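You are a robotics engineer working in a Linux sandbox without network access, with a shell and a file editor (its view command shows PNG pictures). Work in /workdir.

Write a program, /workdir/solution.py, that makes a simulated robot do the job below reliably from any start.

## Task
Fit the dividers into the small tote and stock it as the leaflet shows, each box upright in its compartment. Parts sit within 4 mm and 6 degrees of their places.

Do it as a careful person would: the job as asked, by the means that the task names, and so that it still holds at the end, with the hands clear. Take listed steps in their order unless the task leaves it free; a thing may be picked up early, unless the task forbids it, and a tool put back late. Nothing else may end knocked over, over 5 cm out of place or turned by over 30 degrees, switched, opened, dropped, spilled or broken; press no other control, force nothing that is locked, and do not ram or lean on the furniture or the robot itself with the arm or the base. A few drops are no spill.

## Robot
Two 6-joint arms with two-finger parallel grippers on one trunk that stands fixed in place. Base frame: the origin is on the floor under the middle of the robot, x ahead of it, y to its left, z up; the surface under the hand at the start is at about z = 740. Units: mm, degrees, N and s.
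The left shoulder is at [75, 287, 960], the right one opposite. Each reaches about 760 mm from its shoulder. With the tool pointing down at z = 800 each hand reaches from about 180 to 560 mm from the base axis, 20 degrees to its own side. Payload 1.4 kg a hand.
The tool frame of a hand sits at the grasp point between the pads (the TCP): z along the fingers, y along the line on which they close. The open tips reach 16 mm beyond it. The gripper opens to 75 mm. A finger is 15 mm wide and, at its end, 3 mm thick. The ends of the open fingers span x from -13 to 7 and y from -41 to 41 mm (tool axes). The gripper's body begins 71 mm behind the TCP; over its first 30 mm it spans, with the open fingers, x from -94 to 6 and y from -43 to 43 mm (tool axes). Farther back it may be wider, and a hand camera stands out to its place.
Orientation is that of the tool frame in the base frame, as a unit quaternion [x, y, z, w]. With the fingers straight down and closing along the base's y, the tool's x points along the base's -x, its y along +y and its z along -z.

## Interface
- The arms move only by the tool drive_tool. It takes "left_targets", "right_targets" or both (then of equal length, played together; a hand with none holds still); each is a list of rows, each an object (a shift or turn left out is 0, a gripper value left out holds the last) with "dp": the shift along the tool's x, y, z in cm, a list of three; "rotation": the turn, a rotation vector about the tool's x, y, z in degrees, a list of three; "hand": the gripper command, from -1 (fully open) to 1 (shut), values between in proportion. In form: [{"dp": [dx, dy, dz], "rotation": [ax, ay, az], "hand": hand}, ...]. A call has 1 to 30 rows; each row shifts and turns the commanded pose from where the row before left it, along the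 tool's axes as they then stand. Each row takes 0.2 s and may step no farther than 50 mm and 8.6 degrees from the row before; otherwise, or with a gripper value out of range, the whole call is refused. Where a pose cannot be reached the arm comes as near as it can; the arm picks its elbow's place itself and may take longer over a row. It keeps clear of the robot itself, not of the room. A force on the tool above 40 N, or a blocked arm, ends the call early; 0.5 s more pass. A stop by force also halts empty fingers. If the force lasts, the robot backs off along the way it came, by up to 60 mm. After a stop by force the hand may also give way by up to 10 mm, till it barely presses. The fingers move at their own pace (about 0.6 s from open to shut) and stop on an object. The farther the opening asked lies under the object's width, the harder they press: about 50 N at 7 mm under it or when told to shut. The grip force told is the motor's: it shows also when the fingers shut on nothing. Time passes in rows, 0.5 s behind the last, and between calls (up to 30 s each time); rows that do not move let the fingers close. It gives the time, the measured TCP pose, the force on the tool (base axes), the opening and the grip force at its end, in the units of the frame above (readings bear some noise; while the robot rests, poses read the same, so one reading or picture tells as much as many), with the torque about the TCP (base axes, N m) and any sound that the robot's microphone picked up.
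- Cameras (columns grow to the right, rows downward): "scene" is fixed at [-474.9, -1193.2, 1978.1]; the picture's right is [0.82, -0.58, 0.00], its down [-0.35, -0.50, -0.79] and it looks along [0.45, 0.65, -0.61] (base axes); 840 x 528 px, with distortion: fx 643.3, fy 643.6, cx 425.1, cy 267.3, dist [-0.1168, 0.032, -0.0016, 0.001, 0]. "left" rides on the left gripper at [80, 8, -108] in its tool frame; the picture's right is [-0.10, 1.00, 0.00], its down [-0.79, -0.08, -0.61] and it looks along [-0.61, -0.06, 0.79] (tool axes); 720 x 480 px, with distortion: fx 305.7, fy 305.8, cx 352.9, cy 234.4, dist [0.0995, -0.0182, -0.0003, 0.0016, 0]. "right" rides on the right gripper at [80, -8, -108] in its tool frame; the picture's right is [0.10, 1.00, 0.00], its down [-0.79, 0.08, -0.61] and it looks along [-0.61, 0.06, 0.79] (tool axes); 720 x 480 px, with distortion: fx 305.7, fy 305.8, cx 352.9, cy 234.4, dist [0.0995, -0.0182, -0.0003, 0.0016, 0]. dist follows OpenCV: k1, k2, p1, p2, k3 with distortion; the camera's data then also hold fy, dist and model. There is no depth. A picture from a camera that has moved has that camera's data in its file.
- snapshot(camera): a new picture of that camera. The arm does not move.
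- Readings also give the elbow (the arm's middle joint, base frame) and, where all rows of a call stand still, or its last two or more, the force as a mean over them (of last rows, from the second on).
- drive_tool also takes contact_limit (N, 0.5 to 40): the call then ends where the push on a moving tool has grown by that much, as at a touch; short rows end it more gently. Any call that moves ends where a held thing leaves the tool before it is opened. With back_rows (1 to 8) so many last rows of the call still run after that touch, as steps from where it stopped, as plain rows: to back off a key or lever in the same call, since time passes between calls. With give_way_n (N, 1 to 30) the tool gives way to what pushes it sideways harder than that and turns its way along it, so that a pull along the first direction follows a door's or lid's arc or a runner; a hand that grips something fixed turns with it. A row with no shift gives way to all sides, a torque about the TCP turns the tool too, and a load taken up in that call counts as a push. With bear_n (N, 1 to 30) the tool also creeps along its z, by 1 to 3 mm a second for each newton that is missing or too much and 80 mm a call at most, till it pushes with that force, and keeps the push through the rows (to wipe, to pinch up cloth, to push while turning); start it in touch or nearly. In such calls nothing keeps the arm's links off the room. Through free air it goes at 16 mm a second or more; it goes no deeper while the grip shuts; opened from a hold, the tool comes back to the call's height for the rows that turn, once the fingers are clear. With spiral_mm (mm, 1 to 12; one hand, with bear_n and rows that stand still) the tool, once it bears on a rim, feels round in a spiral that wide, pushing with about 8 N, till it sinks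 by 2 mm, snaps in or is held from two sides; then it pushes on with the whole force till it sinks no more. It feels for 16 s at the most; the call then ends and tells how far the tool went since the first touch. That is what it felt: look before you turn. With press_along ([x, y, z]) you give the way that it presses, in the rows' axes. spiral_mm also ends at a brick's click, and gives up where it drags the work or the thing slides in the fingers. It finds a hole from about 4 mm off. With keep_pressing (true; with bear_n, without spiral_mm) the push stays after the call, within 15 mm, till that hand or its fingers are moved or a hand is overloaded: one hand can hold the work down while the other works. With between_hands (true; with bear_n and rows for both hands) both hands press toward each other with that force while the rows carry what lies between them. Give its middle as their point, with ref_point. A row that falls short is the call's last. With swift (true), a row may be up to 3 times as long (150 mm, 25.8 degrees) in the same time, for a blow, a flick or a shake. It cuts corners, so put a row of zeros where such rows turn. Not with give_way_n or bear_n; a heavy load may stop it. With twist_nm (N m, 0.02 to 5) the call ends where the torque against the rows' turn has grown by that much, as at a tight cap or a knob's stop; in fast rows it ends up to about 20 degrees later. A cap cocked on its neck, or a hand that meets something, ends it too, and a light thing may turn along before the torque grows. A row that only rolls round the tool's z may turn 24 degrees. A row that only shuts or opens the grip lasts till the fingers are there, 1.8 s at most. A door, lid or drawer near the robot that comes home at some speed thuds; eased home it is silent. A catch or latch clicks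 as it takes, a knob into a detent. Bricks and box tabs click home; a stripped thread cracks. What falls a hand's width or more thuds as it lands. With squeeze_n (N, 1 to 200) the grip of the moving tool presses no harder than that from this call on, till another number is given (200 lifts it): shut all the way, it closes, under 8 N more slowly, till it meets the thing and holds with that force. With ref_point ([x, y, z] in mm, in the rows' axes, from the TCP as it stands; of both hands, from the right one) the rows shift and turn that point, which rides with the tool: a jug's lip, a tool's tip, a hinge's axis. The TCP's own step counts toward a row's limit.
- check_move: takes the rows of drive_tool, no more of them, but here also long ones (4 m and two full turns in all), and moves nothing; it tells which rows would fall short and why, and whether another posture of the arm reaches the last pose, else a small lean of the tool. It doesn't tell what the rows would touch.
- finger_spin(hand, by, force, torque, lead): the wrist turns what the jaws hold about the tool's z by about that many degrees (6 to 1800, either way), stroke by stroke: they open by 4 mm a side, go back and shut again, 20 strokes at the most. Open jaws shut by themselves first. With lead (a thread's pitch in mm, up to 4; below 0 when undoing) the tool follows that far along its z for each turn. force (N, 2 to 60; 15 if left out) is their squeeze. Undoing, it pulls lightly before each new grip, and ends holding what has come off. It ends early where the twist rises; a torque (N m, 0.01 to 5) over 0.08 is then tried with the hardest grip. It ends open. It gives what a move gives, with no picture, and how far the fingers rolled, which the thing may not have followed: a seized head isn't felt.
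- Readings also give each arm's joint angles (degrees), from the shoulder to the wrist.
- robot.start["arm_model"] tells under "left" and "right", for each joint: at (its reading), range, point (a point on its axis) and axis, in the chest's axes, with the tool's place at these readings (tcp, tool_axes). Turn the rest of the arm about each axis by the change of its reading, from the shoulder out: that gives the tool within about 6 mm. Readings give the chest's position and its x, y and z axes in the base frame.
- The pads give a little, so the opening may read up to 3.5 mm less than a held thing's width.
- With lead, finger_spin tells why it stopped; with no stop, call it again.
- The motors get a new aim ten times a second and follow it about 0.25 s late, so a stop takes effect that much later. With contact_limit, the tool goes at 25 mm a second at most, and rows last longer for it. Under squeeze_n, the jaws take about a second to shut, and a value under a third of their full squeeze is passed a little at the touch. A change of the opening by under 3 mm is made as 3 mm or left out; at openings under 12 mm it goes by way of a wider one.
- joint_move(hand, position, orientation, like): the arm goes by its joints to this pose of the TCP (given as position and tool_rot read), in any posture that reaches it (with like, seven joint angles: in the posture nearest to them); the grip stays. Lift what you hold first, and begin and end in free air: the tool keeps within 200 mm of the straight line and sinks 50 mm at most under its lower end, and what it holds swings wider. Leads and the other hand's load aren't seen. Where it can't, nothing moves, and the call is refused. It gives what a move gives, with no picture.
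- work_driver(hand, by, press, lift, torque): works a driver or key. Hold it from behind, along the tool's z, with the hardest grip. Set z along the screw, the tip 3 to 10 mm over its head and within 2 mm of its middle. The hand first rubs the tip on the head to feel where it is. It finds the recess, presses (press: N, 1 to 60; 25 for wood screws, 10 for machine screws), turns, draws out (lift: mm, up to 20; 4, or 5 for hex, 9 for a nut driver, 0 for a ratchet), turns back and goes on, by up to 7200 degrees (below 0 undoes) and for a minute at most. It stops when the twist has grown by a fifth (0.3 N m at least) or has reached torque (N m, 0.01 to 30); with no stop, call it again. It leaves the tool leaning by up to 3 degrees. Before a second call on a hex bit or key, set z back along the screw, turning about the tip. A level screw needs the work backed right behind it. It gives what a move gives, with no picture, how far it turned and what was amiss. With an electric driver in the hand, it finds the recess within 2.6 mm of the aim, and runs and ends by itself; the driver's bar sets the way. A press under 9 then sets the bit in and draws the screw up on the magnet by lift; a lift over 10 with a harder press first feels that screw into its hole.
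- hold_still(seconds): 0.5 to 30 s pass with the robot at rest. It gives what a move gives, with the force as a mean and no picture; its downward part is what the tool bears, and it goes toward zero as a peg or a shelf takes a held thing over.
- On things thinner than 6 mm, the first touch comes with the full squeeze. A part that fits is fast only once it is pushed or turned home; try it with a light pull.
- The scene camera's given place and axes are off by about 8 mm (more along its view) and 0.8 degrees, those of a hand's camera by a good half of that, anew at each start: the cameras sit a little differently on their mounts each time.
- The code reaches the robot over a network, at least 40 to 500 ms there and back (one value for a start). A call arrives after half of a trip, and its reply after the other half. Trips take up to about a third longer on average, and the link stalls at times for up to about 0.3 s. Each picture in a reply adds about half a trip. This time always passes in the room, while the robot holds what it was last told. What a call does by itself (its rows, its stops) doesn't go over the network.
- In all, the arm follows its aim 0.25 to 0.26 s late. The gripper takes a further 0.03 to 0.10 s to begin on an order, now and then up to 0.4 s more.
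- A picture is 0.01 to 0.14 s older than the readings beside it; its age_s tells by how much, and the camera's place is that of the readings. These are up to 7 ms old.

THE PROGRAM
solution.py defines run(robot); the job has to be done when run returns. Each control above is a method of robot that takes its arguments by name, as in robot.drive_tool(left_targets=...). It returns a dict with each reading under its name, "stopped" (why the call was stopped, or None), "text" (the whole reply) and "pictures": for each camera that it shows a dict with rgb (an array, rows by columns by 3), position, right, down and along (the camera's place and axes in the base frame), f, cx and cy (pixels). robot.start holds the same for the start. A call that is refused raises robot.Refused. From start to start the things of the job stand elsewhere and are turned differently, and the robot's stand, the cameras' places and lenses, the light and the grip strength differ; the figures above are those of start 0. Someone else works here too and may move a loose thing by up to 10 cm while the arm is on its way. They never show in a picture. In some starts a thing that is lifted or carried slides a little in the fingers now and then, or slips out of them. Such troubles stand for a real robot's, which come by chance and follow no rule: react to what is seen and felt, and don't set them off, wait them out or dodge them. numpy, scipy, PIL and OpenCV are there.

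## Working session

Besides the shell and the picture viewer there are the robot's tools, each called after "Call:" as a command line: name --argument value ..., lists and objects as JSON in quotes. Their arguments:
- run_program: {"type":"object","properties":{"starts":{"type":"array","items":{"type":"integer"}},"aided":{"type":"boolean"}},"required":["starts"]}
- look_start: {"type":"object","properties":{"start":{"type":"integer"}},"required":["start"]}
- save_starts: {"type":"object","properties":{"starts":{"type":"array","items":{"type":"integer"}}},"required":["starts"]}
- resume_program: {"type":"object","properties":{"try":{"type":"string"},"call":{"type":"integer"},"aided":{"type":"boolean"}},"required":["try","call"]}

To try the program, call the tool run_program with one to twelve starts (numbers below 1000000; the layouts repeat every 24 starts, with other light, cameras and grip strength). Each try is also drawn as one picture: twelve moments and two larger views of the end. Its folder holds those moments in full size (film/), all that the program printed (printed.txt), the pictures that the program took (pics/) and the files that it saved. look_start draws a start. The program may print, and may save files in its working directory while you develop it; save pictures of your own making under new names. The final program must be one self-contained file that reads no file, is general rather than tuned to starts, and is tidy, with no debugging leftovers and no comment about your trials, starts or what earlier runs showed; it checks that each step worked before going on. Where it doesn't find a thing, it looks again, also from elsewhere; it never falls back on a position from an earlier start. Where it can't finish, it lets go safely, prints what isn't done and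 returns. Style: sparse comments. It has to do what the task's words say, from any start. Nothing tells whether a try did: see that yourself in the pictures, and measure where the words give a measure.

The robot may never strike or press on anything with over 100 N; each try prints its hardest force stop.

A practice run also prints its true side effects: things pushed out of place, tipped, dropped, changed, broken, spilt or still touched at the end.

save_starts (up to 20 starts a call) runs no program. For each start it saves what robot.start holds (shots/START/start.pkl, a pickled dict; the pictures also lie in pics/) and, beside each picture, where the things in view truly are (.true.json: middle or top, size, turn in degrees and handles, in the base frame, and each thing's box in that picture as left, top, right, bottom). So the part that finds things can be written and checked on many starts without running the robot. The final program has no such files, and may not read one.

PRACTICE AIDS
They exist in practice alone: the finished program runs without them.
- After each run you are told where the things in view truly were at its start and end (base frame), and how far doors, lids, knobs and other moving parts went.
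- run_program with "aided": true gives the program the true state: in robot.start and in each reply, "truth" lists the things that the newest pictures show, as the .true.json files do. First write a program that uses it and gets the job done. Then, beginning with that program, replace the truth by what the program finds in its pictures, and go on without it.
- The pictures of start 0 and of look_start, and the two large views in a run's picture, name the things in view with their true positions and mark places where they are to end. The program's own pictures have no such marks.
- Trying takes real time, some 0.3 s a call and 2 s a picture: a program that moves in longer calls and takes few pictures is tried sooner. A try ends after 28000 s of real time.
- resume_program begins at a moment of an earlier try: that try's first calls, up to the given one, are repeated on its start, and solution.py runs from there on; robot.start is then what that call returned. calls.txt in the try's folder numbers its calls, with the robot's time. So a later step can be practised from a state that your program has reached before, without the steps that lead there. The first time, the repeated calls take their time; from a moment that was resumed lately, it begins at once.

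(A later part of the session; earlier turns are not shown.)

```bash
cd /workdir && cat mod/d_view.py mod/e_model.py
```

```text
# ---------------------------------------------------------------- pictures

TABLE_TINT = np.array([128, 108, 90], np.float32)
TINTS = {"blue": (130, 155, 0.15), "purple": (50, 95, 0.13), "rose": (-14, 22, 0.2), "orange": (-66, -40, 0.42),
         "yellow": (-102, -68, 0.16), "green": (-152, -108, 0.15)}


class Lens:
    def __init__(self, picture):
        self.focal = np.array([picture["f"], picture.get("fy", picture["f"])])
        self.centre = np.array([picture["cx"] - 0.25, picture["cy"] - 0.4])
        self.dist = np.array(picture.get("dist", np.zeros(5)), float)
        self.size = np.array(picture["rgb"].shape[1::-1])

    def pixels(self, points):
        z = np.maximum(points[..., 2], 1.0)
        x, y = points[..., 0] / z, points[..., 1] / z
        r = np.minimum(x * x + y * y, 2.4)
        k1, k2, p1, p2 = self.dist[:4]
        gain = 1 + k1 * r + k2 * r * r + 2 * p1 * y + 2 * p2 * x
        return np.stack([x * gain + p2 * r, y * gain + p1 * r], -1) * self.focal + self.centre

    def rays(self, pixels):
        K = np.array([[self.focal[0], 0, self.centre[0]], [0, self.focal[1], self.centre[1]], [0, 0, 1]])
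        flat = cv2.undistortPoints(pixels.astype(float)[:, None], K, self.dist)[:, 0]
        return np.column_stack([flat, np.ones(len(flat))])

    def cover(self, parts, grow, rim=0):
        """The part of the picture that these convex point sets take up, and a rim around the picture."""
        mask = np.zeros(self.size[::-1], np.uint8)
        mask[[0, -1]] = mask[:, [0, -1]] = rim > 0
        for part in parts:
            part = part[part[:, 2] > 0.2 * norm(part)]
            if len(part) > 2:
                cv2.fillConvexPoly(mask, cv2.convexHull(self.pixels(part).round().astype(np.int32)), 1)
        return cv2.dilate(mask, np.ones((2 * grow + 1,) * 2, np.uint8)) > 0

    def locate(self, points, covered, uv=None):
        """Whole pixels (rows, columns) of points in the camera's frame, and which of them are in clear view."""
        uv = self.pixels(points) if uv is None else uv
        inside = (points[..., 2] > 20) & ((uv > 3) & (uv < self.size - 4)).all(-1)
        u, v = np.moveaxis(np.where(inside[..., None], uv + 0.5, 0).astype(int), -1, 0)
        return (v, u), inside & ~covered[v, u]


def hidden(eye, points, solids):
    """Which points lie behind one of the solids."""
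    behind = np.zeros(np.broadcast_shapes(np.shape(eye)[:-1] + (1,), points.shape[:-1]), bool)
    for T, half in solids:
        back = inverse(T)
        start = apply(back, eye[..., None, :])
        way = apply(back, points) - start + 1e-9
        a, b = (0.4 - half - start) / way, (half - 0.4 - start) / way
        enter, leave = np.minimum(a, b).max(-1), np.maximum(a, b).min(-1)
        behind |= (enter < leave) & (enter < 1) & (leave > 0)
    return behind


class View:
    """One picture, white-balanced on the table top, with its edges and tints."""

    def __init__(self, rgb, lens, covered, table_tint):
        self.lens, self.covered = lens, covered
        self.rgb = (rgb + 1.0).astype(np.float32) * (TABLE_TINT / table_tint).astype(np.float32)
        soft = cv2.GaussianBlur(self.rgb, (0, 0), 1.0)
        self.redness, blueness = np.log(soft[..., 0] / soft[..., 1]), np.log(soft[..., 2] / soft[..., 1])
        hue, chroma = np.degrees(np.arctan2(blueness, self.redness)), np.hypot(self.redness, blueness)
        self.tints = {name: (hue > a) & (hue < b) & (chroma > least) for name, (a, b, least) in TINTS.items()}
        light = self.rgb.min(2)
        ridge = cv2.morphologyEx(light, cv2.MORPH_TOPHAT, np.ones((13, 13), np.uint8))
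        streak = (ridge > 22) & (light > 125) & (chroma < 0.13)
        self.tints.update(grey=(chroma < 0.11) & (light > 55), white=(chroma < 0.16) & (light > 105),
                          streak=cv2.dilate(streak.astype(np.uint8), np.ones((3, 3), np.uint8)) > 0)
        dx, dy = (cv2.Sobel(soft, -1, *order) for order in ((1, 0), (0, 1)))
        edges = cv2.Canny(dx.astype(np.int16), dy.astype(np.int16), 20, 40, L2gradient=True) > 0
        across = np.degrees(np.arctan2(2 * (dx * dy).sum(2), (dx * dx - dy * dy).sum(2))) / 2
        self.distance = np.array([
            cv2.distanceTransform((~edges | (abs(wrap(across - k * 22.5, 180)) > 18)).astype(np.uint8), cv2.DIST_L2, 3)
            for k in range(8)])

    def edge_score(self, poses, edges, tolerance):
        """How well the edge points lie on like edges of the picture, for each pose in the camera's frame."""
        points, eye = edges[:, 0], inverse(poses)[:, :3, 3]
        facing = np.any([eye @ n.T > (points * n).sum(1) for n in (edges[:, 2], edges[:, 3])], 0)
        seen = apply(poses, points)
        uv = self.lens.pixels(seen)
        (v, u), clear = self.lens.locate(seen, self.covered, uv)
        along = self.lens.pixels(apply(poses, points + edges[:, 1])) - uv
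        sector = np.round(np.arctan2(along[..., 0], -along[..., 1]) * 8 / np.pi).astype(int) % 8
        return ((0.6 - np.minimum(self.distance[sector, v, u] / tolerance, 1)) * (clear & facing)).sum(-1)

    def skin(self, poses, shape):
        """For each pose: which skin points are in view, and which show the shape's tint."""
        facing = ((inverse(poses)[..., None, :3, 3] - shape.skin) * shape.skin_normals).sum(-1) > 10
        at, clear = self.lens.locate(apply(poses, shape.skin), self.covered)
        return clear & facing, self.tints[shape.tint][at]

    def edge_offsets(self, T, edges, reach):
        """Pixels from each edge point to the picture's edge beside it, and their rates by the twist of T."""
        points, directions = edges[:, 0], edges[:, 1]
        seen = apply(T, points)
        uv = self.lens.pixels(seen)
        rates = np.stack([self.lens.pixels(seen + 0.01 * axis) - uv for axis in T[:3, :3].T], -1) / 0.01
        along = (rates @ directions[..., None])[..., 0]
        along /= norm(along)[:, None] + 1e-9
        across = along[:, ::-1] * [1, -1]
        steps = np.arange(-reach - 1, reach + 1.01, 0.5)
        profile = 0
        for k in (-1.5, 0, 1.5):
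            xy = (uv[:, None] + steps[:, None] * across[:, None] + k * along[:, None]).astype(np.float32)
            profile += cv2.remap(self.rgb, xy, None, cv2.INTER_CUBIC, borderMode=cv2.BORDER_REPLICATE) / 3
        slope = norm(profile[:, 2:] - profile[:, :-2])
        before, here, after = slope[:, :-2], slope[:, 1:-1], slope[:, 2:]
        peak = (here > before) & (here >= after) & (here > 7)
        offsets = np.where(peak, steps[2:-2] + 0.25 * (before - after) / np.minimum(before - 2 * here + after, -1e-6), 99)
        best = np.argmax(peak * np.sqrt(here) / (1 + (3 * offsets / reach) ** 2), 1)
        rates = (across[:, None] @ rates)[:, 0]
        return offsets[np.arange(len(best)), best], np.hstack([rates, np.radians(np.cross(points, rates))])


def climb(score, guesses, sigma, tolerance, count):
    """Narrows a crowd of guesses down to the best, with an ever tighter tolerance in pixels."""
    for _ in range(5):
        best = guesses[np.argsort(-score(guesses, max(tolerance, 3)))[:count // 25]]
        guesses = best[RNG.integers(len(best), size=count)] + RNG.normal(size=(count, len(sigma))) * sigma
        guesses[:len(best)] = best
        sigma, tolerance = sigma * 0.55, tolerance * 0.7
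    return guesses[np.argmax(score(guesses, 3))]


# ---------------------------------------------------------------- what is known of the arms and the things

ON_TABLE = (1, 1, 0, 0, 0, 1)
DRIFT = 0.15
PLAY = np.array([0.12, 0.04, 0.04, 0.05, 0.05, 0.05])


class Filter:
    """A Kalman filter over slots of six numbers each."""

    def __init__(self, slots):
        self.x, self.P = np.zeros(6 * slots), np.zeros((6 * slots, 6 * slots))
        self.unused = [slice(6 * k, 6 * k + 6) for k in range(slots)]

    def take(self, sigma):
        slot = self.unused.pop()
        self.reset(slot, sigma)
        return slot

    def copy(self):
        return self.x.copy(), self.P.copy()

    def restore(self, copy):
        self.x[:], self.P[:] = copy

    def scale(self, slot, factor):
        self.x[slot] *= factor
        self.P[slot] *= factor
        self.P[:, slot] *= factor

    def loosen(self, slot, sigma):
        self.P[slot, slot] += np.diag(np.ones(6) * np.square(sigma))

    def reset(self, slot, sigma):
        self.scale(slot, 0)
        self.loosen(slot, sigma)


class Body:
    """A frame of uncertain pose, on the table or riding on a parent."""

    def __init__(self, state, parent, anchor, sigma):
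        self.state, self.parent, self.anchor, self.slot = state, parent, anchor, state.take(sigma)

    def local(self):
        return self.anchor @ from_twist(self.state.x[self.slot])

    def pose(self):
        return self.parent.pose() @ self.local() if self.parent else self.local()

    def jacobian(self):
        J = self.parent.jacobian() if self.parent else np.zeros((6, len(self.state.x)))
        J[:, self.slot] += adjoint(self.pose())
        return J

    def attach(self, parent, anchor, sigma):
        self.parent, self.anchor = parent, anchor
        self.state.reset(self.slot, sigma)

    def loosen(self, sigma):
        self.state.loosen(self.slot, sigma)


class Thing(Body):
    def __init__(self, state, kind, parent, anchor, sigma):
        super().__init__(state, parent, anchor, sigma)
        self.kind, self.shape = kind, SHAPES[kind]

    @property
    def upright(self):
        return self.parent is None

    def solids(self, T=None):
        T = self.pose() if T is None else T
        return [(T @ local, half) for local, half in self.shape.solids]


def ball_row(link, a, b, radius):
    count = 1 + int(np.ceil(norm(np.subtract(b, a)) / radius))
    return [(link, *p, radius) for p in np.linspace(a, b, count)]


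class Limb:
    """An arm's true pose as a function of its joint readings, and its camera."""

    def __init__(self, state, side, start):
        self.state, self.side, self.sign = state, side, 1 if side == "right" else -1
        self.offsets, self.drift, self.flex = (state.take(s) for s in ((1.5, 2, 2, 3, 3, 3), DRIFT, 0.3))
        self.stand = Body(state, None, shift(60, -300 * self.sign, 960), (6, 6, 5, 0.8, 1.2, 1.2))
        self.q = self.joints_read(start)
        self.opening = start[side + "_opening"]
        picture = start["pictures"][side]
        self.lens = Lens(picture)
        self.camera = Body(state, self, inverse(forward(self.sign, self.q)) @ self.camera_read(picture),
                           (6, 6, 8, 0.7, 0.7, 0.7))
        self.fingers, self.finger_fits = Thing(state, "fingers", self, np.eye(4), (0.4, 0.3, 0.4, 0.2, 0.2, 0.2)), 0
        self.table_tints = []
        self.held = None
        lens_y = -8 * self.sign
        rows = ball_row(1, (0, 0, 0), (0, 0, 264), 48) + ball_row(2, (-30, 0, 30), (-60, 0, 245), 44)
        rows += ball_row(3, (0, 0, 20), (0, 0, 74), 36) + ball_row(3, (-70, 0, 74), (0, 0, 74), 36)
        rows += ball_row(6, (-44, 0, -160), (-44, 0, -100), 32)
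        for x in (-80, -55, -30, -6):
            rows += ball_row(6, (x, -34, -79), (x, 34, -79), 17)
        rows += ball_row(6, (0, lens_y, -122), (66, lens_y, -122), 8) + [(6, 88, lens_y, -121, 21)]
        self.links, self.balls = np.array(rows)[:, 0].astype(int), np.array(rows)[:, 1:]

    def joints_read(self, reply):
        """The joint readings, refined by the finer reading of the tool's pose."""
        q = np.delete(reply[self.side + "_joint angles"], 2)
        tool = pose(reply[self.side + "_position"], Rotation.from_quat(reply[self.side + "_tool_rot"]).as_matrix())
        T = forward(self.sign, q)
        J = adjoint(inverse(T)) @ joint_twists(self.sign, link_frames(self.sign, q))
        weights = np.repeat([0.1, 0.06], 3) ** -2.0
        return q + np.linalg.solve(J.T * weights @ J + np.eye(6) / 0.05 ** 2,
                                   J.T * weights @ to_twist(inverse(T) @ tool))

    @staticmethod
    def camera_read(picture):
        axes = np.column_stack([picture["right"], picture["down"], picture["along"]])
        return pose(picture["position"], Rotation.from_matrix(axes).as_matrix())

    def moved_to(self, q):
        change = abs(q - self.q)
        kept = np.exp(-norm(change) / 40)
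        self.state.scale(self.drift, kept)
        self.state.loosen(self.drift, np.hypot(DRIFT * np.sqrt(1 - kept ** 2), PLAY * np.minimum(change / 0.3, 1)))
        self.q = q

    def errors(self, q):
        x = self.state.x
        return x[self.offsets] + x[self.drift] + x[self.flex] * gravity_torques(self.sign, q)

    def footing(self):
        return self.stand.pose() @ inverse(self.stand.anchor)

    def frames(self, q):
        """The true frames of the links and, last, of the tool."""
        frames = self.footing() @ link_frames(self.sign, q + self.errors(q))
        return np.concatenate([frames, frames[..., 5:, :, :] @ TCP], -3)

    def pose(self, q=None):
        return self.frames(self.q if q is None else q)[..., 6, :, :]

    def jacobian(self):
        J = self.stand.jacobian()
        J[:, self.offsets] = J[:, self.drift] = joint_twists(self.sign, self.frames(self.q)[:6])
        J[:, self.flex] = J[:, self.offsets] * gravity_torques(self.sign, self.q)
        return J

    def joints_for(self, T):
        """The readings at which the tool truly has this pose; NaN out of reach."""
        true = solve_joints(self.sign, inverse(self.footing()) @ T)
        return true - self.errors(true - self.state.x[self.offsets])

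    def ball_centres(self, frames):
        return apply(frames[..., self.links, :, :], self.balls[:, None, :3])[..., 0, :]

    def outline(self, camera):
        """Convex point sets that make up the arm, for masking it in a picture of that camera."""
        frames = inverse(camera.pose()) @ self.frames(self.q)
        parts = [apply(frames[6], finger_points(self.opening, side)) for side in (-1, 1)]
        parts.append(apply(frames[6], grid(np.linspace(-94, 10, 4), np.linspace(-48, 48, 5), (-64, -90))))
        shell = grid(*[(-1, 0, 1)] * 3)
        shell /= np.maximum(norm(shell), 1)[:, None]
        return parts + [centre + radius * shell
                        for link, centre, radius in zip(self.links, self.ball_centres(frames), self.balls[:, 3])
                        if camera is not self.camera or link < 3]
```

```bash
cd /workdir && cat mod/f_world.py mod/g_arm.py
```

```text
# ---------------------------------------------------------------- seeing

RESTS = {"long": 6, "short": 6}
COUNTS = {"tote": 1, "leaflet": 1, "long": 2, "short": 3,
          "blue": 2, "pink": 1, "red": 2, "orange": 2, "purple": 2, "green": 2}


def moved_edges(T, edges):
    return np.concatenate([apply(T, edges[:, :1]), edges[:, 1:] @ T[:3, :3].T], 1)


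def thinned(rows, count):
    return rows[np.linspace(0, len(rows) - 1, min(count, len(rows))).astype(int)]


def gap(points, solids, most=100):
    """The distance from each point to the nearest of the solids, up to most."""
    flat = points.reshape(-1, 3)
    nearest, low, high = np.full(len(flat), float(most)), flat.min(0), flat.max(0)
    for T, half in solids:
        middle, extent = T[:3, 3], abs(T[:3, :3]) @ half + most
        if (low < middle + extent).all() and (high > middle - extent).all():
            near = np.flatnonzero(flat[:, 2] < middle[2] + extent[2])
            beyond = abs((flat[near] - middle) @ T[:3, :3]) - half
            nearest[near] = np.minimum(nearest[near], norm(np.maximum(beyond, 0)) + np.minimum(beyond.max(-1), 0))
    return nearest.reshape(points.shape[:-1])


class World:
    def __init__(self, state, arms):
        self.state, self.arms, self.things = state, arms, []
        self.notes = []
        self.leads, self.stands = [], []

    def of_kind(self, kind):
        return [thing for thing in self.things if thing.kind == kind]

    def forget(self, thing):
        self.things.remove(thing)
        self.state.reset(thing.slot, 0)
        self.state.unused.append(thing.slot)

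    def solids(self, but=()):
        return [solid for thing in self.things if thing not in but for solid in thing.solids()]

    def see(self, arm, picture):
        """Corrects the arm and the things by one picture, and returns the things that it confirms."""
        arm.moved_to(solve_joints(arm.sign, arm.camera_read(picture) @ inverse(arm.camera.anchor)))
        view = self.develop(arm, picture)
        if arm.finger_fits < 3 and arm.opening > 74:
            view.covered = np.zeros_like(view.covered)
            arm.finger_fits += self.track(arm, view, [arm.fingers], 0.75).get(arm.fingers, 0) > 0.75
            view.covered = self.covered(arm)
        self.view = view
        for thing in self.things:
            if not thing.parent:
                thing.loosen(np.array([0.08, 0.08, 0, 0, 0, 3 / thing.shape.half.max()]))
        before = self.state.copy()
        for _ in range(3):
            shares = self.track(arm, view, self.things)
            if len(shares) < 3 or np.mean([share > 0.6 for share in shares.values()]) >= 0.4:
                break
            self.state.restore(before)
        else:
            if self.uncertainty(arm) > 4:
                return {}
        for thing in list(shares):
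            shares[thing] = self.review(arm, view, thing)
        self.discover(arm, view, shares)
        for thing, share in shares.items():
            if share < 0.4 and thing in self.things and thing.parent not in self.arms:
                count, tint = self.tinted(arm, view, thing)
                if count >= 8 and (tint < 0.3 or share < 0.2) and len(self.in_sight(arm, view, [thing]).get(thing, ())) >= 30:
                    self.notes.append(("forget", thing.kind, thing.pose()[:3, 3].round(), share, count, tint))
                    self.forget(thing)
        return {thing: share for thing, share in shares.items() if thing in self.things}

    def uncertainty(self, arm):
        """By how many mm the camera may miss the best known thing."""
        rates = [self.relative(arm, thing)[1][:3] for thing in self.things if not thing.parent]
        return min([np.sqrt(np.trace(J @ self.state.P @ J.T)) for J in rates], default=99)

    def agreement(self, arm, view, thing):
        """The share of a thing's edge points that agree with the picture: in all, and for the worst direction."""
        edges = self.in_sight(arm, view, [thing]).get(thing)
        if edges is None:
            return 0, 0, 0
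        agree = abs(view.edge_offsets(self.relative(arm, thing)[0], edges, 2)[0]) < 0.9
        axis = abs(edges[:, 1]).argmax(1)
        return agree.mean(), min([agree[axis == k].mean() for k in range(3) if sum(axis == k) >= 8], default=1), len(edges)

    def review(self, arm, view, thing):
        """Fits a thing afresh if it seems to have shifted."""
        share, worst, count = self.agreement(arm, view, thing)
        if count < 30 or (share > 0.65 and worst > 0.35):
            return share
        before, anchor = self.state.copy(), thing.anchor
        sigma = np.array([5, 5, 5, 3, 3, 4.0]) * (ON_TABLE if thing.upright else 1)
        if thing.kind in ("long", "short"):
            sigma[0] = 20
        thing.attach(thing.parent, thing.local(), sigma)
        self.track(arm, view, [thing], 0.7)
        new_share, new_worst, new_count = self.agreement(arm, view, thing)
        better = new_share > 0.72 and new_worst > 0.55 and new_share + new_worst > share + worst + 0.3 and new_count > 0.7 * count
        self.notes.append(("review", thing.kind, round(share, 2), round(worst, 2), count, round(new_share, 2), round(new_worst, 2), self.state.x[thing.slot].round(1), better))
        if better:
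            return new_share
        thing.anchor = anchor
        self.state.restore(before)
        return share

    def covered(self, arm):
        return arm.lens.cover([part for limb in self.arms for part in limb.outline(arm.camera)], 5)

    def develop(self, arm, picture):
        covered = self.covered(arm)
        spots = apply(inverse(arm.camera.pose()), grid(range(200, 620, 6), range(-560, 560, 6), [TABLE]))
        at, clear = arm.lens.locate(spots, covered)
        colours = picture["rgb"][at][clear] + 1.0
        red, blue = np.log(colours[:, ::2] / colours[:, 1:2]).T
        colours = colours[(red > 0.04) & (red < 0.42) & (blue < -0.08) & (blue > -0.4) & (red - blue > 0.2)]
        if len(colours) > 300:
            arm.table_tints.append(np.median(colours, 0))
        return View(picture["rgb"], arm.lens, covered, np.median(arm.table_tints or [TABLE_TINT], 0))

    def in_sight(self, arm, view, things):
        """The edge points of each thing that nothing hides."""
        camera, solids, sights = arm.camera.pose(), self.solids(), {}
        for thing in things:
            points = apply(thing.pose(), thing.shape.edges[:, 0])
            seen = apply(inverse(camera), points)
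            clear = view.lens.locate(seen, view.covered)[1] & (norm(seen) < 800)
            if clear.any():
                clear[clear] = ~hidden(camera[:3, 3], points[clear], solids)
            if clear.sum() >= 12:
                sights[thing] = thing.shape.edges[clear]
        return sights

    @staticmethod
    def relative(arm, thing):
        """A thing's pose in the camera's frame, and the rates of its twist by the state."""
        T = thing.pose()
        return inverse(arm.camera.pose()) @ T, adjoint(inverse(T)) @ (thing.jacobian() - arm.camera.jacobian())

    def align(self, arm, view, sights):
        """Searches coarsely wherever the state is too uncertain for the fine fit to catch."""
        P = self.state.P.copy()
        relations = {thing: self.relative(arm, thing) for thing in sights}
        rates = {thing: view.edge_offsets(T, thinned(sights[thing], 20), 2)[1] @ J for thing, (T, J) in relations.items()}

        def blur(thing):
            return np.sqrt(np.mean(np.sum(rates[thing] @ P * rates[thing], 1)).clip(0))

        standing = [thing for thing in sights if thing.parent not in self.arms]
        for group in [standing] * (len(standing) > 1) + [[thing] for thing in sights]:
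            lead = min(group, key=blur)
            if blur(lead) < 1.3 or sum(len(sights[thing]) for thing in group) < 20:
                continue
            T, J = self.relative(arm, lead)
            S = J @ P @ J.T + 1e-4 * np.eye(6)
            root = np.linalg.cholesky(S)
            edges = thinned(np.concatenate([moved_edges(inverse(lead.pose()) @ thing.pose(), sights[thing])
                                            for thing in group]), 140)
            count = int(np.clip(150 * blur(lead), 400, 3000))
            best = climb(lambda v, tolerance: (view.edge_score(T @ from_twist(v @ root.T), edges, tolerance)
                                               - 0.1 * (v ** 2).sum(1)),
                         RNG.normal(size=(2 * count, 6)) * 1.3, np.full(6, 0.5), min(3 * blur(lead), 16), count)
            found, gain = T @ from_twist(root @ best), P @ J.T @ np.linalg.inv(S)
            for _ in range(2):
                self.state.x += gain @ to_twist(inverse(self.relative(arm, lead)[0]) @ found)
            P -= gain @ J @ P

    def track(self, arm, view, things, least=0.5, search=True):
        """An iterated Kalman update from those of the things whose edges agree with the picture."""
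        state, prior = self.state, self.state.x.copy()
        if search:
            self.align(arm, view, self.in_sight(arm, view, things))
        sights = self.in_sight(arm, view, things)
        agreement = {}
        for reach in (5, 4, 3, 3, 2, 2):
            rates, weights, pulls = [], [], []
            for thing, edges in sights.items():
                T, J = self.relative(arm, thing)
                offsets, slopes = view.edge_offsets(T, edges, reach)
                agreement[thing] = np.mean(abs(offsets) < 0.45 * reach)
                if agreement[thing] > (least if reach == 2 else 0.4):
                    trust = 100 / max(len(edges), 40) * min(1, 300 / norm(T[:3, 3])) ** 2
                    w = trust * (abs(offsets) < 50) / (1 + (3 * offsets / reach) ** 2) ** 2
                    rates.append(J)
                    weights.append(slopes.T * w @ slopes @ J)
                    pulls.append(slopes.T @ (w * offsets))
            if not rates:
                state.x[:] = prior
                return agreement
            J, HJ = np.vstack(rates), np.vstack(weights)
            gain = np.linalg.solve((np.eye(len(J)) + HJ @ state.P @ J.T).T, J @ state.P).T
            state.x[:] = prior + gain @ (np.concatenate(pulls) + HJ @ (state.x - prior))
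        state.P -= gain @ HJ @ state.P
        state.P[:] = (state.P + state.P.T) / 2
        return agreement

    def guess(self, arm, view, kind, taken):
        """The likeliest pose on the table of a thing of this kind among the pixels not yet explained."""
        shape, camera = SHAPES[kind], arm.camera.pose()
        level = TABLE + RESTS.get(kind, 0) + shape.half[2]
        pixels = np.argwhere(view.tints[shape.tint] & ~taken & ~view.covered)[:, ::-1]
        if len(pixels) < 120:
            return None
        count = 3000
        rays = view.lens.rays(pixels[RNG.integers(len(pixels), size=count)]) @ camera[:3, :3].T
        skin = shape.skin[shape.skin_normals[:, 2] > 0.1]
        skin = skin[RNG.integers(len(skin), size=count)]
        yaws = RNG.uniform(-90, 90, count) * (0.4 if kind in ("tote", "leaflet") else 1)
        ranges = (level + skin[:, 2] - camera[2, 3]) / np.minimum(rays[:, 2], -1e-3)
        spots = (camera[:3, 3] + rays * ranges[:, None] - apply(turn(Z, yaws), skin[:, None])[:, 0])[:, :2]
        near = ((spots > WORK_AREA[0]) & (spots < WORK_AREA[1])).all(1) & (ranges * norm(rays) < 620)
        if near.mean() * len(pixels) < 80:
            return None
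        edges = thinned(shape.edges, 70)

        def poses(v):
            return shift(v[..., 0], v[..., 1], level) @ turn(Z, v[..., 2])

        def score(v, tolerance):
            T = inverse(camera) @ poses(v)
            shown, tinted = view.skin(T, shape)
            fresh = ~taken[view.lens.locate(apply(T, shape.skin), view.covered)[0]]
            return (view.edge_score(T, edges, tolerance)
                    + (shown * np.where(tinted & fresh, 0.5, -0.8)).sum(-1) * 40 / len(shape.skin))

        sigma = np.array([5, 5, 250 / shape.half.max()])
        best = climb(score, np.column_stack([spots, yaws])[near], sigma, 12, 500)
        return poses(best) if score(best[None], 3)[0] > 4 else None

    def tinted(self, arm, view, thing):
        """How many of a thing's skin points are in view, and the share of them that has its tint."""
        T, camera = thing.pose(), arm.camera.pose()
        shown, tinted = view.skin(inverse(camera) @ T, thing.shape)
        shown &= ~hidden(camera[:3, 3], apply(T, thing.shape.skin), self.solids(but=[thing]))
        return shown.sum(), tinted[shown].sum() / max(shown.sum(), 1)

    def discover(self, arm, view, shares):
        """Adds the things that the picture shows and that were not known there."""
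        def extent(things):
            return view.lens.cover([apply(inverse(arm.camera.pose()) @ T, half * CORNERS)
                                    for thing in things for T, half in thing.solids()], 4)

        taken = extent([thing for thing, share in shares.items() if share > 0.5])
        for kind in ("purple", "blue", "green", "orange", "red", "tote", "leaflet", "long", "short"):
            misses = 0
            while misses < 2 and self.state.unused and (kind in BOXES or COUNTS[kind] > sum(
                    shares.get(thing, 1) > 0.5 for thing in self.of_kind(kind))):
                T = self.guess(arm, view, kind, taken)
                if T is None:
                    break
                name = self.shade(arm, view, T) if kind == "red" else kind
                before = self.state.copy()
                thing = Thing(self.state, name, None, shift(z=SHAPES[name].half[2] - SHAPES[kind].half[2]) @ T,
                              (25, 25, 0.1, 0.05, 0.05, 10))
                rivals = [other for other in self.things if self.overlap(thing, other)]
                self.things = [other for other in self.things if other not in rivals] + [thing]
                self.track(arm, view, [thing], 0.7, search=False)
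                found = self.convincing(arm, view, thing) and all(
                    other.kind == name or shares.get(other, 0) < 0.5 for other in rivals)
                taken |= extent([thing])
                self.things += rivals
                if found:
                    shares[self.adopt(thing, rivals)] = 1
                else:
                    self.state.restore(before)
                    self.forget(thing)
                    misses += 1

    def adopt(self, thing, rivals):
        """Lets a new find take the place of what was wrongly believed to be there."""
        if thing.kind in ("tote", "leaflet") and len(self.of_kind(thing.kind)) > 1:
            rivals = rivals + self.of_kind(thing.kind)[:1]
        for other in set(rivals):
            if other.kind == thing.kind:
                for child in self.things:
                    child.parent = thing if child.parent is other else child.parent
            self.forget(other)
        return thing

    @staticmethod
    def overlap(thing, other):
        if isinstance(other.parent, Limb):
            return False
        points = apply(thing.pose(), thing.shape.edges[:, 0] * 0.98)
        return (gap(points, other.solids()) < 0.5).mean() > 0.05 or norm(thing.pose()[:3, 3] - other.pose()[:3, 3]) < 20

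    def shade(self, arm, view, T):
        """Tells the red box from the pink one by its top."""
        top = grid(range(-22, 23, 3), range(-22, 23, 3), [BOXES["red"] / 2])
        at, clear = view.lens.locate(apply(inverse(arm.camera.pose()) @ T, top), view.covered)
        redness = np.percentile(view.redness[at][clear], 70) if clear.any() else 0
        self.notes.append(("shade", round(float(redness), 2)))
        return "red" if redness > 0.56 else "pink"

    def convincing(self, arm, view, thing):
        shape, camera = thing.shape, arm.camera.pose()
        share, worst, count = self.agreement(arm, view, thing)
        skin = apply(thing.pose(), shape.skin[shape.skin_normals[:, 2] > 0.1])
        shown = view.lens.locate(apply(inverse(camera), skin), view.covered)[1]
        shown &= ~hidden(camera[:3, 3], skin, self.solids(but=[thing]))
        least = {"tote": 0.4, "leaflet": 0.2, "long": 0.93, "short": 0.93}.get(thing.kind, 0.6)
        tint = self.tinted(arm, view, thing)[1]
        sigma = 99
        if share > 0.7 and worst > 0.5 and count >= 40 and tint > 0.5:
            offsets, slopes = view.edge_offsets(self.relative(arm, thing)[0], self.in_sight(arm, view, [thing])[thing], 2)
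            slopes = slopes[abs(offsets) < 0.9][:, [0, 1, 5]]
            sigma = np.sqrt(np.trace(np.linalg.inv(slopes.T @ slopes + 1e-3 * np.eye(3))[:2, :2]))
            self.leads.append((thing.kind, thing.pose()))
        ok = shown.mean() >= least and sigma < 1.5
        self.notes.append(("new", thing.kind, thing.pose()[:2, 3].round(), *np.round([share, worst, count, shown.mean(), tint, sigma], 2), ok))
        return ok


# ---------------------------------------------------------------- moving

DITHER = np.outer([1.6, -1.6, 1.3, -1.1, 0.9, -0.7, 0.4, 0], FRICTION * [1, 1, -1, 1, 1, 1])
PARKED = np.array([-35, -12, 105, 70, 90, 0.0])
TRUNK = [(shift(30, 0, 860), np.array([92, 405, 36])), (shift(0, 0, 1200), np.array([50, 50, 500]))]


class Mishap(Exception):
    """A step did not go as planned; the job takes stock and goes on."""


class Arm(Limb):
    def __init__(self, robot, state, side):
        super().__init__(state, side, robot.start)
        self.robot = robot
        self.aim, self.bias = self.q, np.zeros(6)
        self.reply = robot.start

    def read(self, reply):
        self.reply = reply
        self.moved_to(self.joints_read(reply))
        self.opening = reply[self.side + "_opening"]

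    def send(self, rows, **options):
        for k in range(0, len(rows), 30):
            self.read(self.robot.drive_tool(**{self.side + "_targets": rows[k:k + 30]}, **options))
            if self.reply["stopped"]:
                self.aim, self.bias = self.q, np.zeros(6)
                self.in_step = False
                raise Mishap(f"{self.side} arm stopped: {self.reply['stopped']}")

    def drive(self, waypoints, speed=40):
        """Goes through joint waypoints, in rows of at most speed mm."""
        path = [self.aim]
        for q in waypoints:
            way = forward(self.sign, np.linspace(path[-1], q, 9))
            steps = to_twist(inverse(way[:-1]) @ way[1:])
            count = 8 * max(norm(steps[:, :3]).max() / speed, norm(steps[:, 3:]).max() / min(speed / 5, 8))
            path += list(np.linspace(path[-1], q, 1 + max(1, int(np.ceil(count))))[1:])
        poses = forward(self.sign, np.array(path))
        self.aim = path[-1]
        self.send([{"dp": (step[:3] / 10).tolist(), "rotation": step[3:].tolist()}
                   for step in to_twist(inverse(poses[:-1]) @ poses[1:])])

    def resync(self):
        """Makes the commanded pose known again."""
        T = forward(self.sign, self.q)
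        self.aim = self.q
        self.read(self.robot.joint_move(hand=self.side, position=T[:3, 3].tolist(),
                                        orientation=Rotation.from_matrix(T[:3, :3]).as_quat().tolist(),
                                        like=np.insert(self.q, 2, 0).tolist()))
        self.in_step = True

    def set_opening(self, opening, **options):
        self.send([{"hand": float(np.clip(1 - opening / 37.5, -1, 1))}, {}], **options)

    def reach(self, T):
        q = self.joints_for(T)
        if np.min(joint_margin(q)) < -1:
            raise Mishap(f"out of the {self.side} arm's reach")
        return q

    def glide(self, T, speed=15):
        """Goes in a straight line, leading each joint by its friction, and comes to rest there."""
        start = self.pose()
        twist = to_twist(inverse(start) @ T)
        count = int(np.ceil(max(norm(twist[:3]) / speed, norm(twist[3:]) * 5 / speed, 1)))
        line = self.reach(start @ from_twist(np.linspace(0, 1, count + 1)[:, None] * twist))
        lead = FRICTION * np.clip(np.diff(line, axis=0) / 0.2, -1, 1) * 0.8
        self.drive([*(line[1:] + lead + self.bias), *(line[-1] + self.bias + DITHER)])
        self.bias += 0.4 * np.clip(line[-1] - self.q, -FRICTION, FRICTION)

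    def settle(self, T):
        """Shakes the joints free of their friction at a pose nearby."""
        q = self.reach(T)
        self.drive(q + self.bias + DITHER)
        self.bias += 0.4 * np.clip(q - self.q, -FRICTION, FRICTION)
        self.bias = np.clip(self.bias, -2 * FRICTION, 2 * FRICTION)

    def clearance(self, q, solids, opening=None, load=None, between=(), other=None):
        """The room in mm around the arm at each row of joints; the fingers may touch the solids between them."""
        frames = self.frames(np.atleast_2d(q))
        centres, radii = self.ball_centres(frames), self.balls[:, 3] + np.where(self.links < 3, 10, 4)
        opening = self.opening if opening is None else opening
        points = [finger_points(opening, side) for side in (-1, 1)] + ([] if load is None else [load])
        points = apply(frames[:, 6], np.vstack(points))
        room = np.minimum(np.minimum(gap(centres, [*solids, *between]), centres[..., 2] - TABLE) - radii,
                          gap(centres, TRUNK) - np.where(self.links > 2, radii, -99)).min(1)
        room = np.minimum(room, np.minimum(gap(points, [*solids, *TRUNK], 35), points[..., 2] - TABLE).min(1))
        if other is not None:
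            room = np.minimum(room, (norm(centres[:, :, None] - other[:, :3]) - other[:, 3] - radii[:, None]).min((1, 2)) - 15)
            room = np.minimum(room, (norm(points[:, ::3, None] - other[:, :3]) - other[:, 3]).min((1, 2)) - 15)
        return room

    def load(self):
        return apply(self.held.local(), thinned(self.held.shape.edges[:, 0], 90)) if self.held else None

    def bulk(self, q=None):
        """Balls (x, y, z, radius) that take in the arm and, with the smallest radius, its fingers and load."""
        frames = self.frames(self.q if q is None else q)
        slight = np.vstack([finger_points(self.opening, side)[::4] for side in (-1, 1)]
                           + ([self.load()[::2]] if self.held else []))
        return np.vstack([np.column_stack([self.ball_centres(frames), self.balls[:, 3]]),
                          np.column_stack([apply(frames[6], slight), np.full(len(slight), 4)])])

    def route(self, goal, solids, other):
        """Joint waypoints that keep the arm and its load clear on the way to the goal."""
        def room(q):
            return self.clearance(q, solids, load=self.load(), other=other)

        ends = np.array([self.q, goal])
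        tools, rooms = self.pose(ends), room(ends)

        def free(a, b):
            way = np.linspace(a, b, 2 + int(abs(b - a).max() / 3))
            off = norm(self.pose(way)[:, None, :3, 3] - tools[:, :3, 3])
            return (room(way) >= np.minimum((rooms - 3 + 0.15 * off).min(1), 22)).all()

        if free(self.q, goal):
            return [goal]
        for attempt in range(150):
            inward = self.stand.anchor[:3, 3] - tools[:, :3, 3]
            raised = pose(inward * [1, 1, 0] * RNG.uniform(0, min(0.02 * attempt, 0.5), (2, 1))
                          + Z * RNG.uniform(20, 60 + 3 * attempt, (2, 1)))
            vias = self.joints_for(raised @ tools) + RNG.normal(size=(2, 6)) * max(attempt - 30, 0) / 6
            if joint_margin(vias).min() > 3 and free(self.q, vias[0]) and free(vias[1], goal):
                middle = vias.mean(0) + (PARKED - vias.mean(0)) * [0, 1, 1, 0, 0, 0] * RNG.uniform(0.2, 1)
                if free(*vias):
                    return [*vias, goal]
                if free(vias[0], middle) and free(middle, vias[1]):
                    return [vias[0], middle, vias[1], goal]
        raise Mishap(f"no free way for the {self.side} arm")
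```

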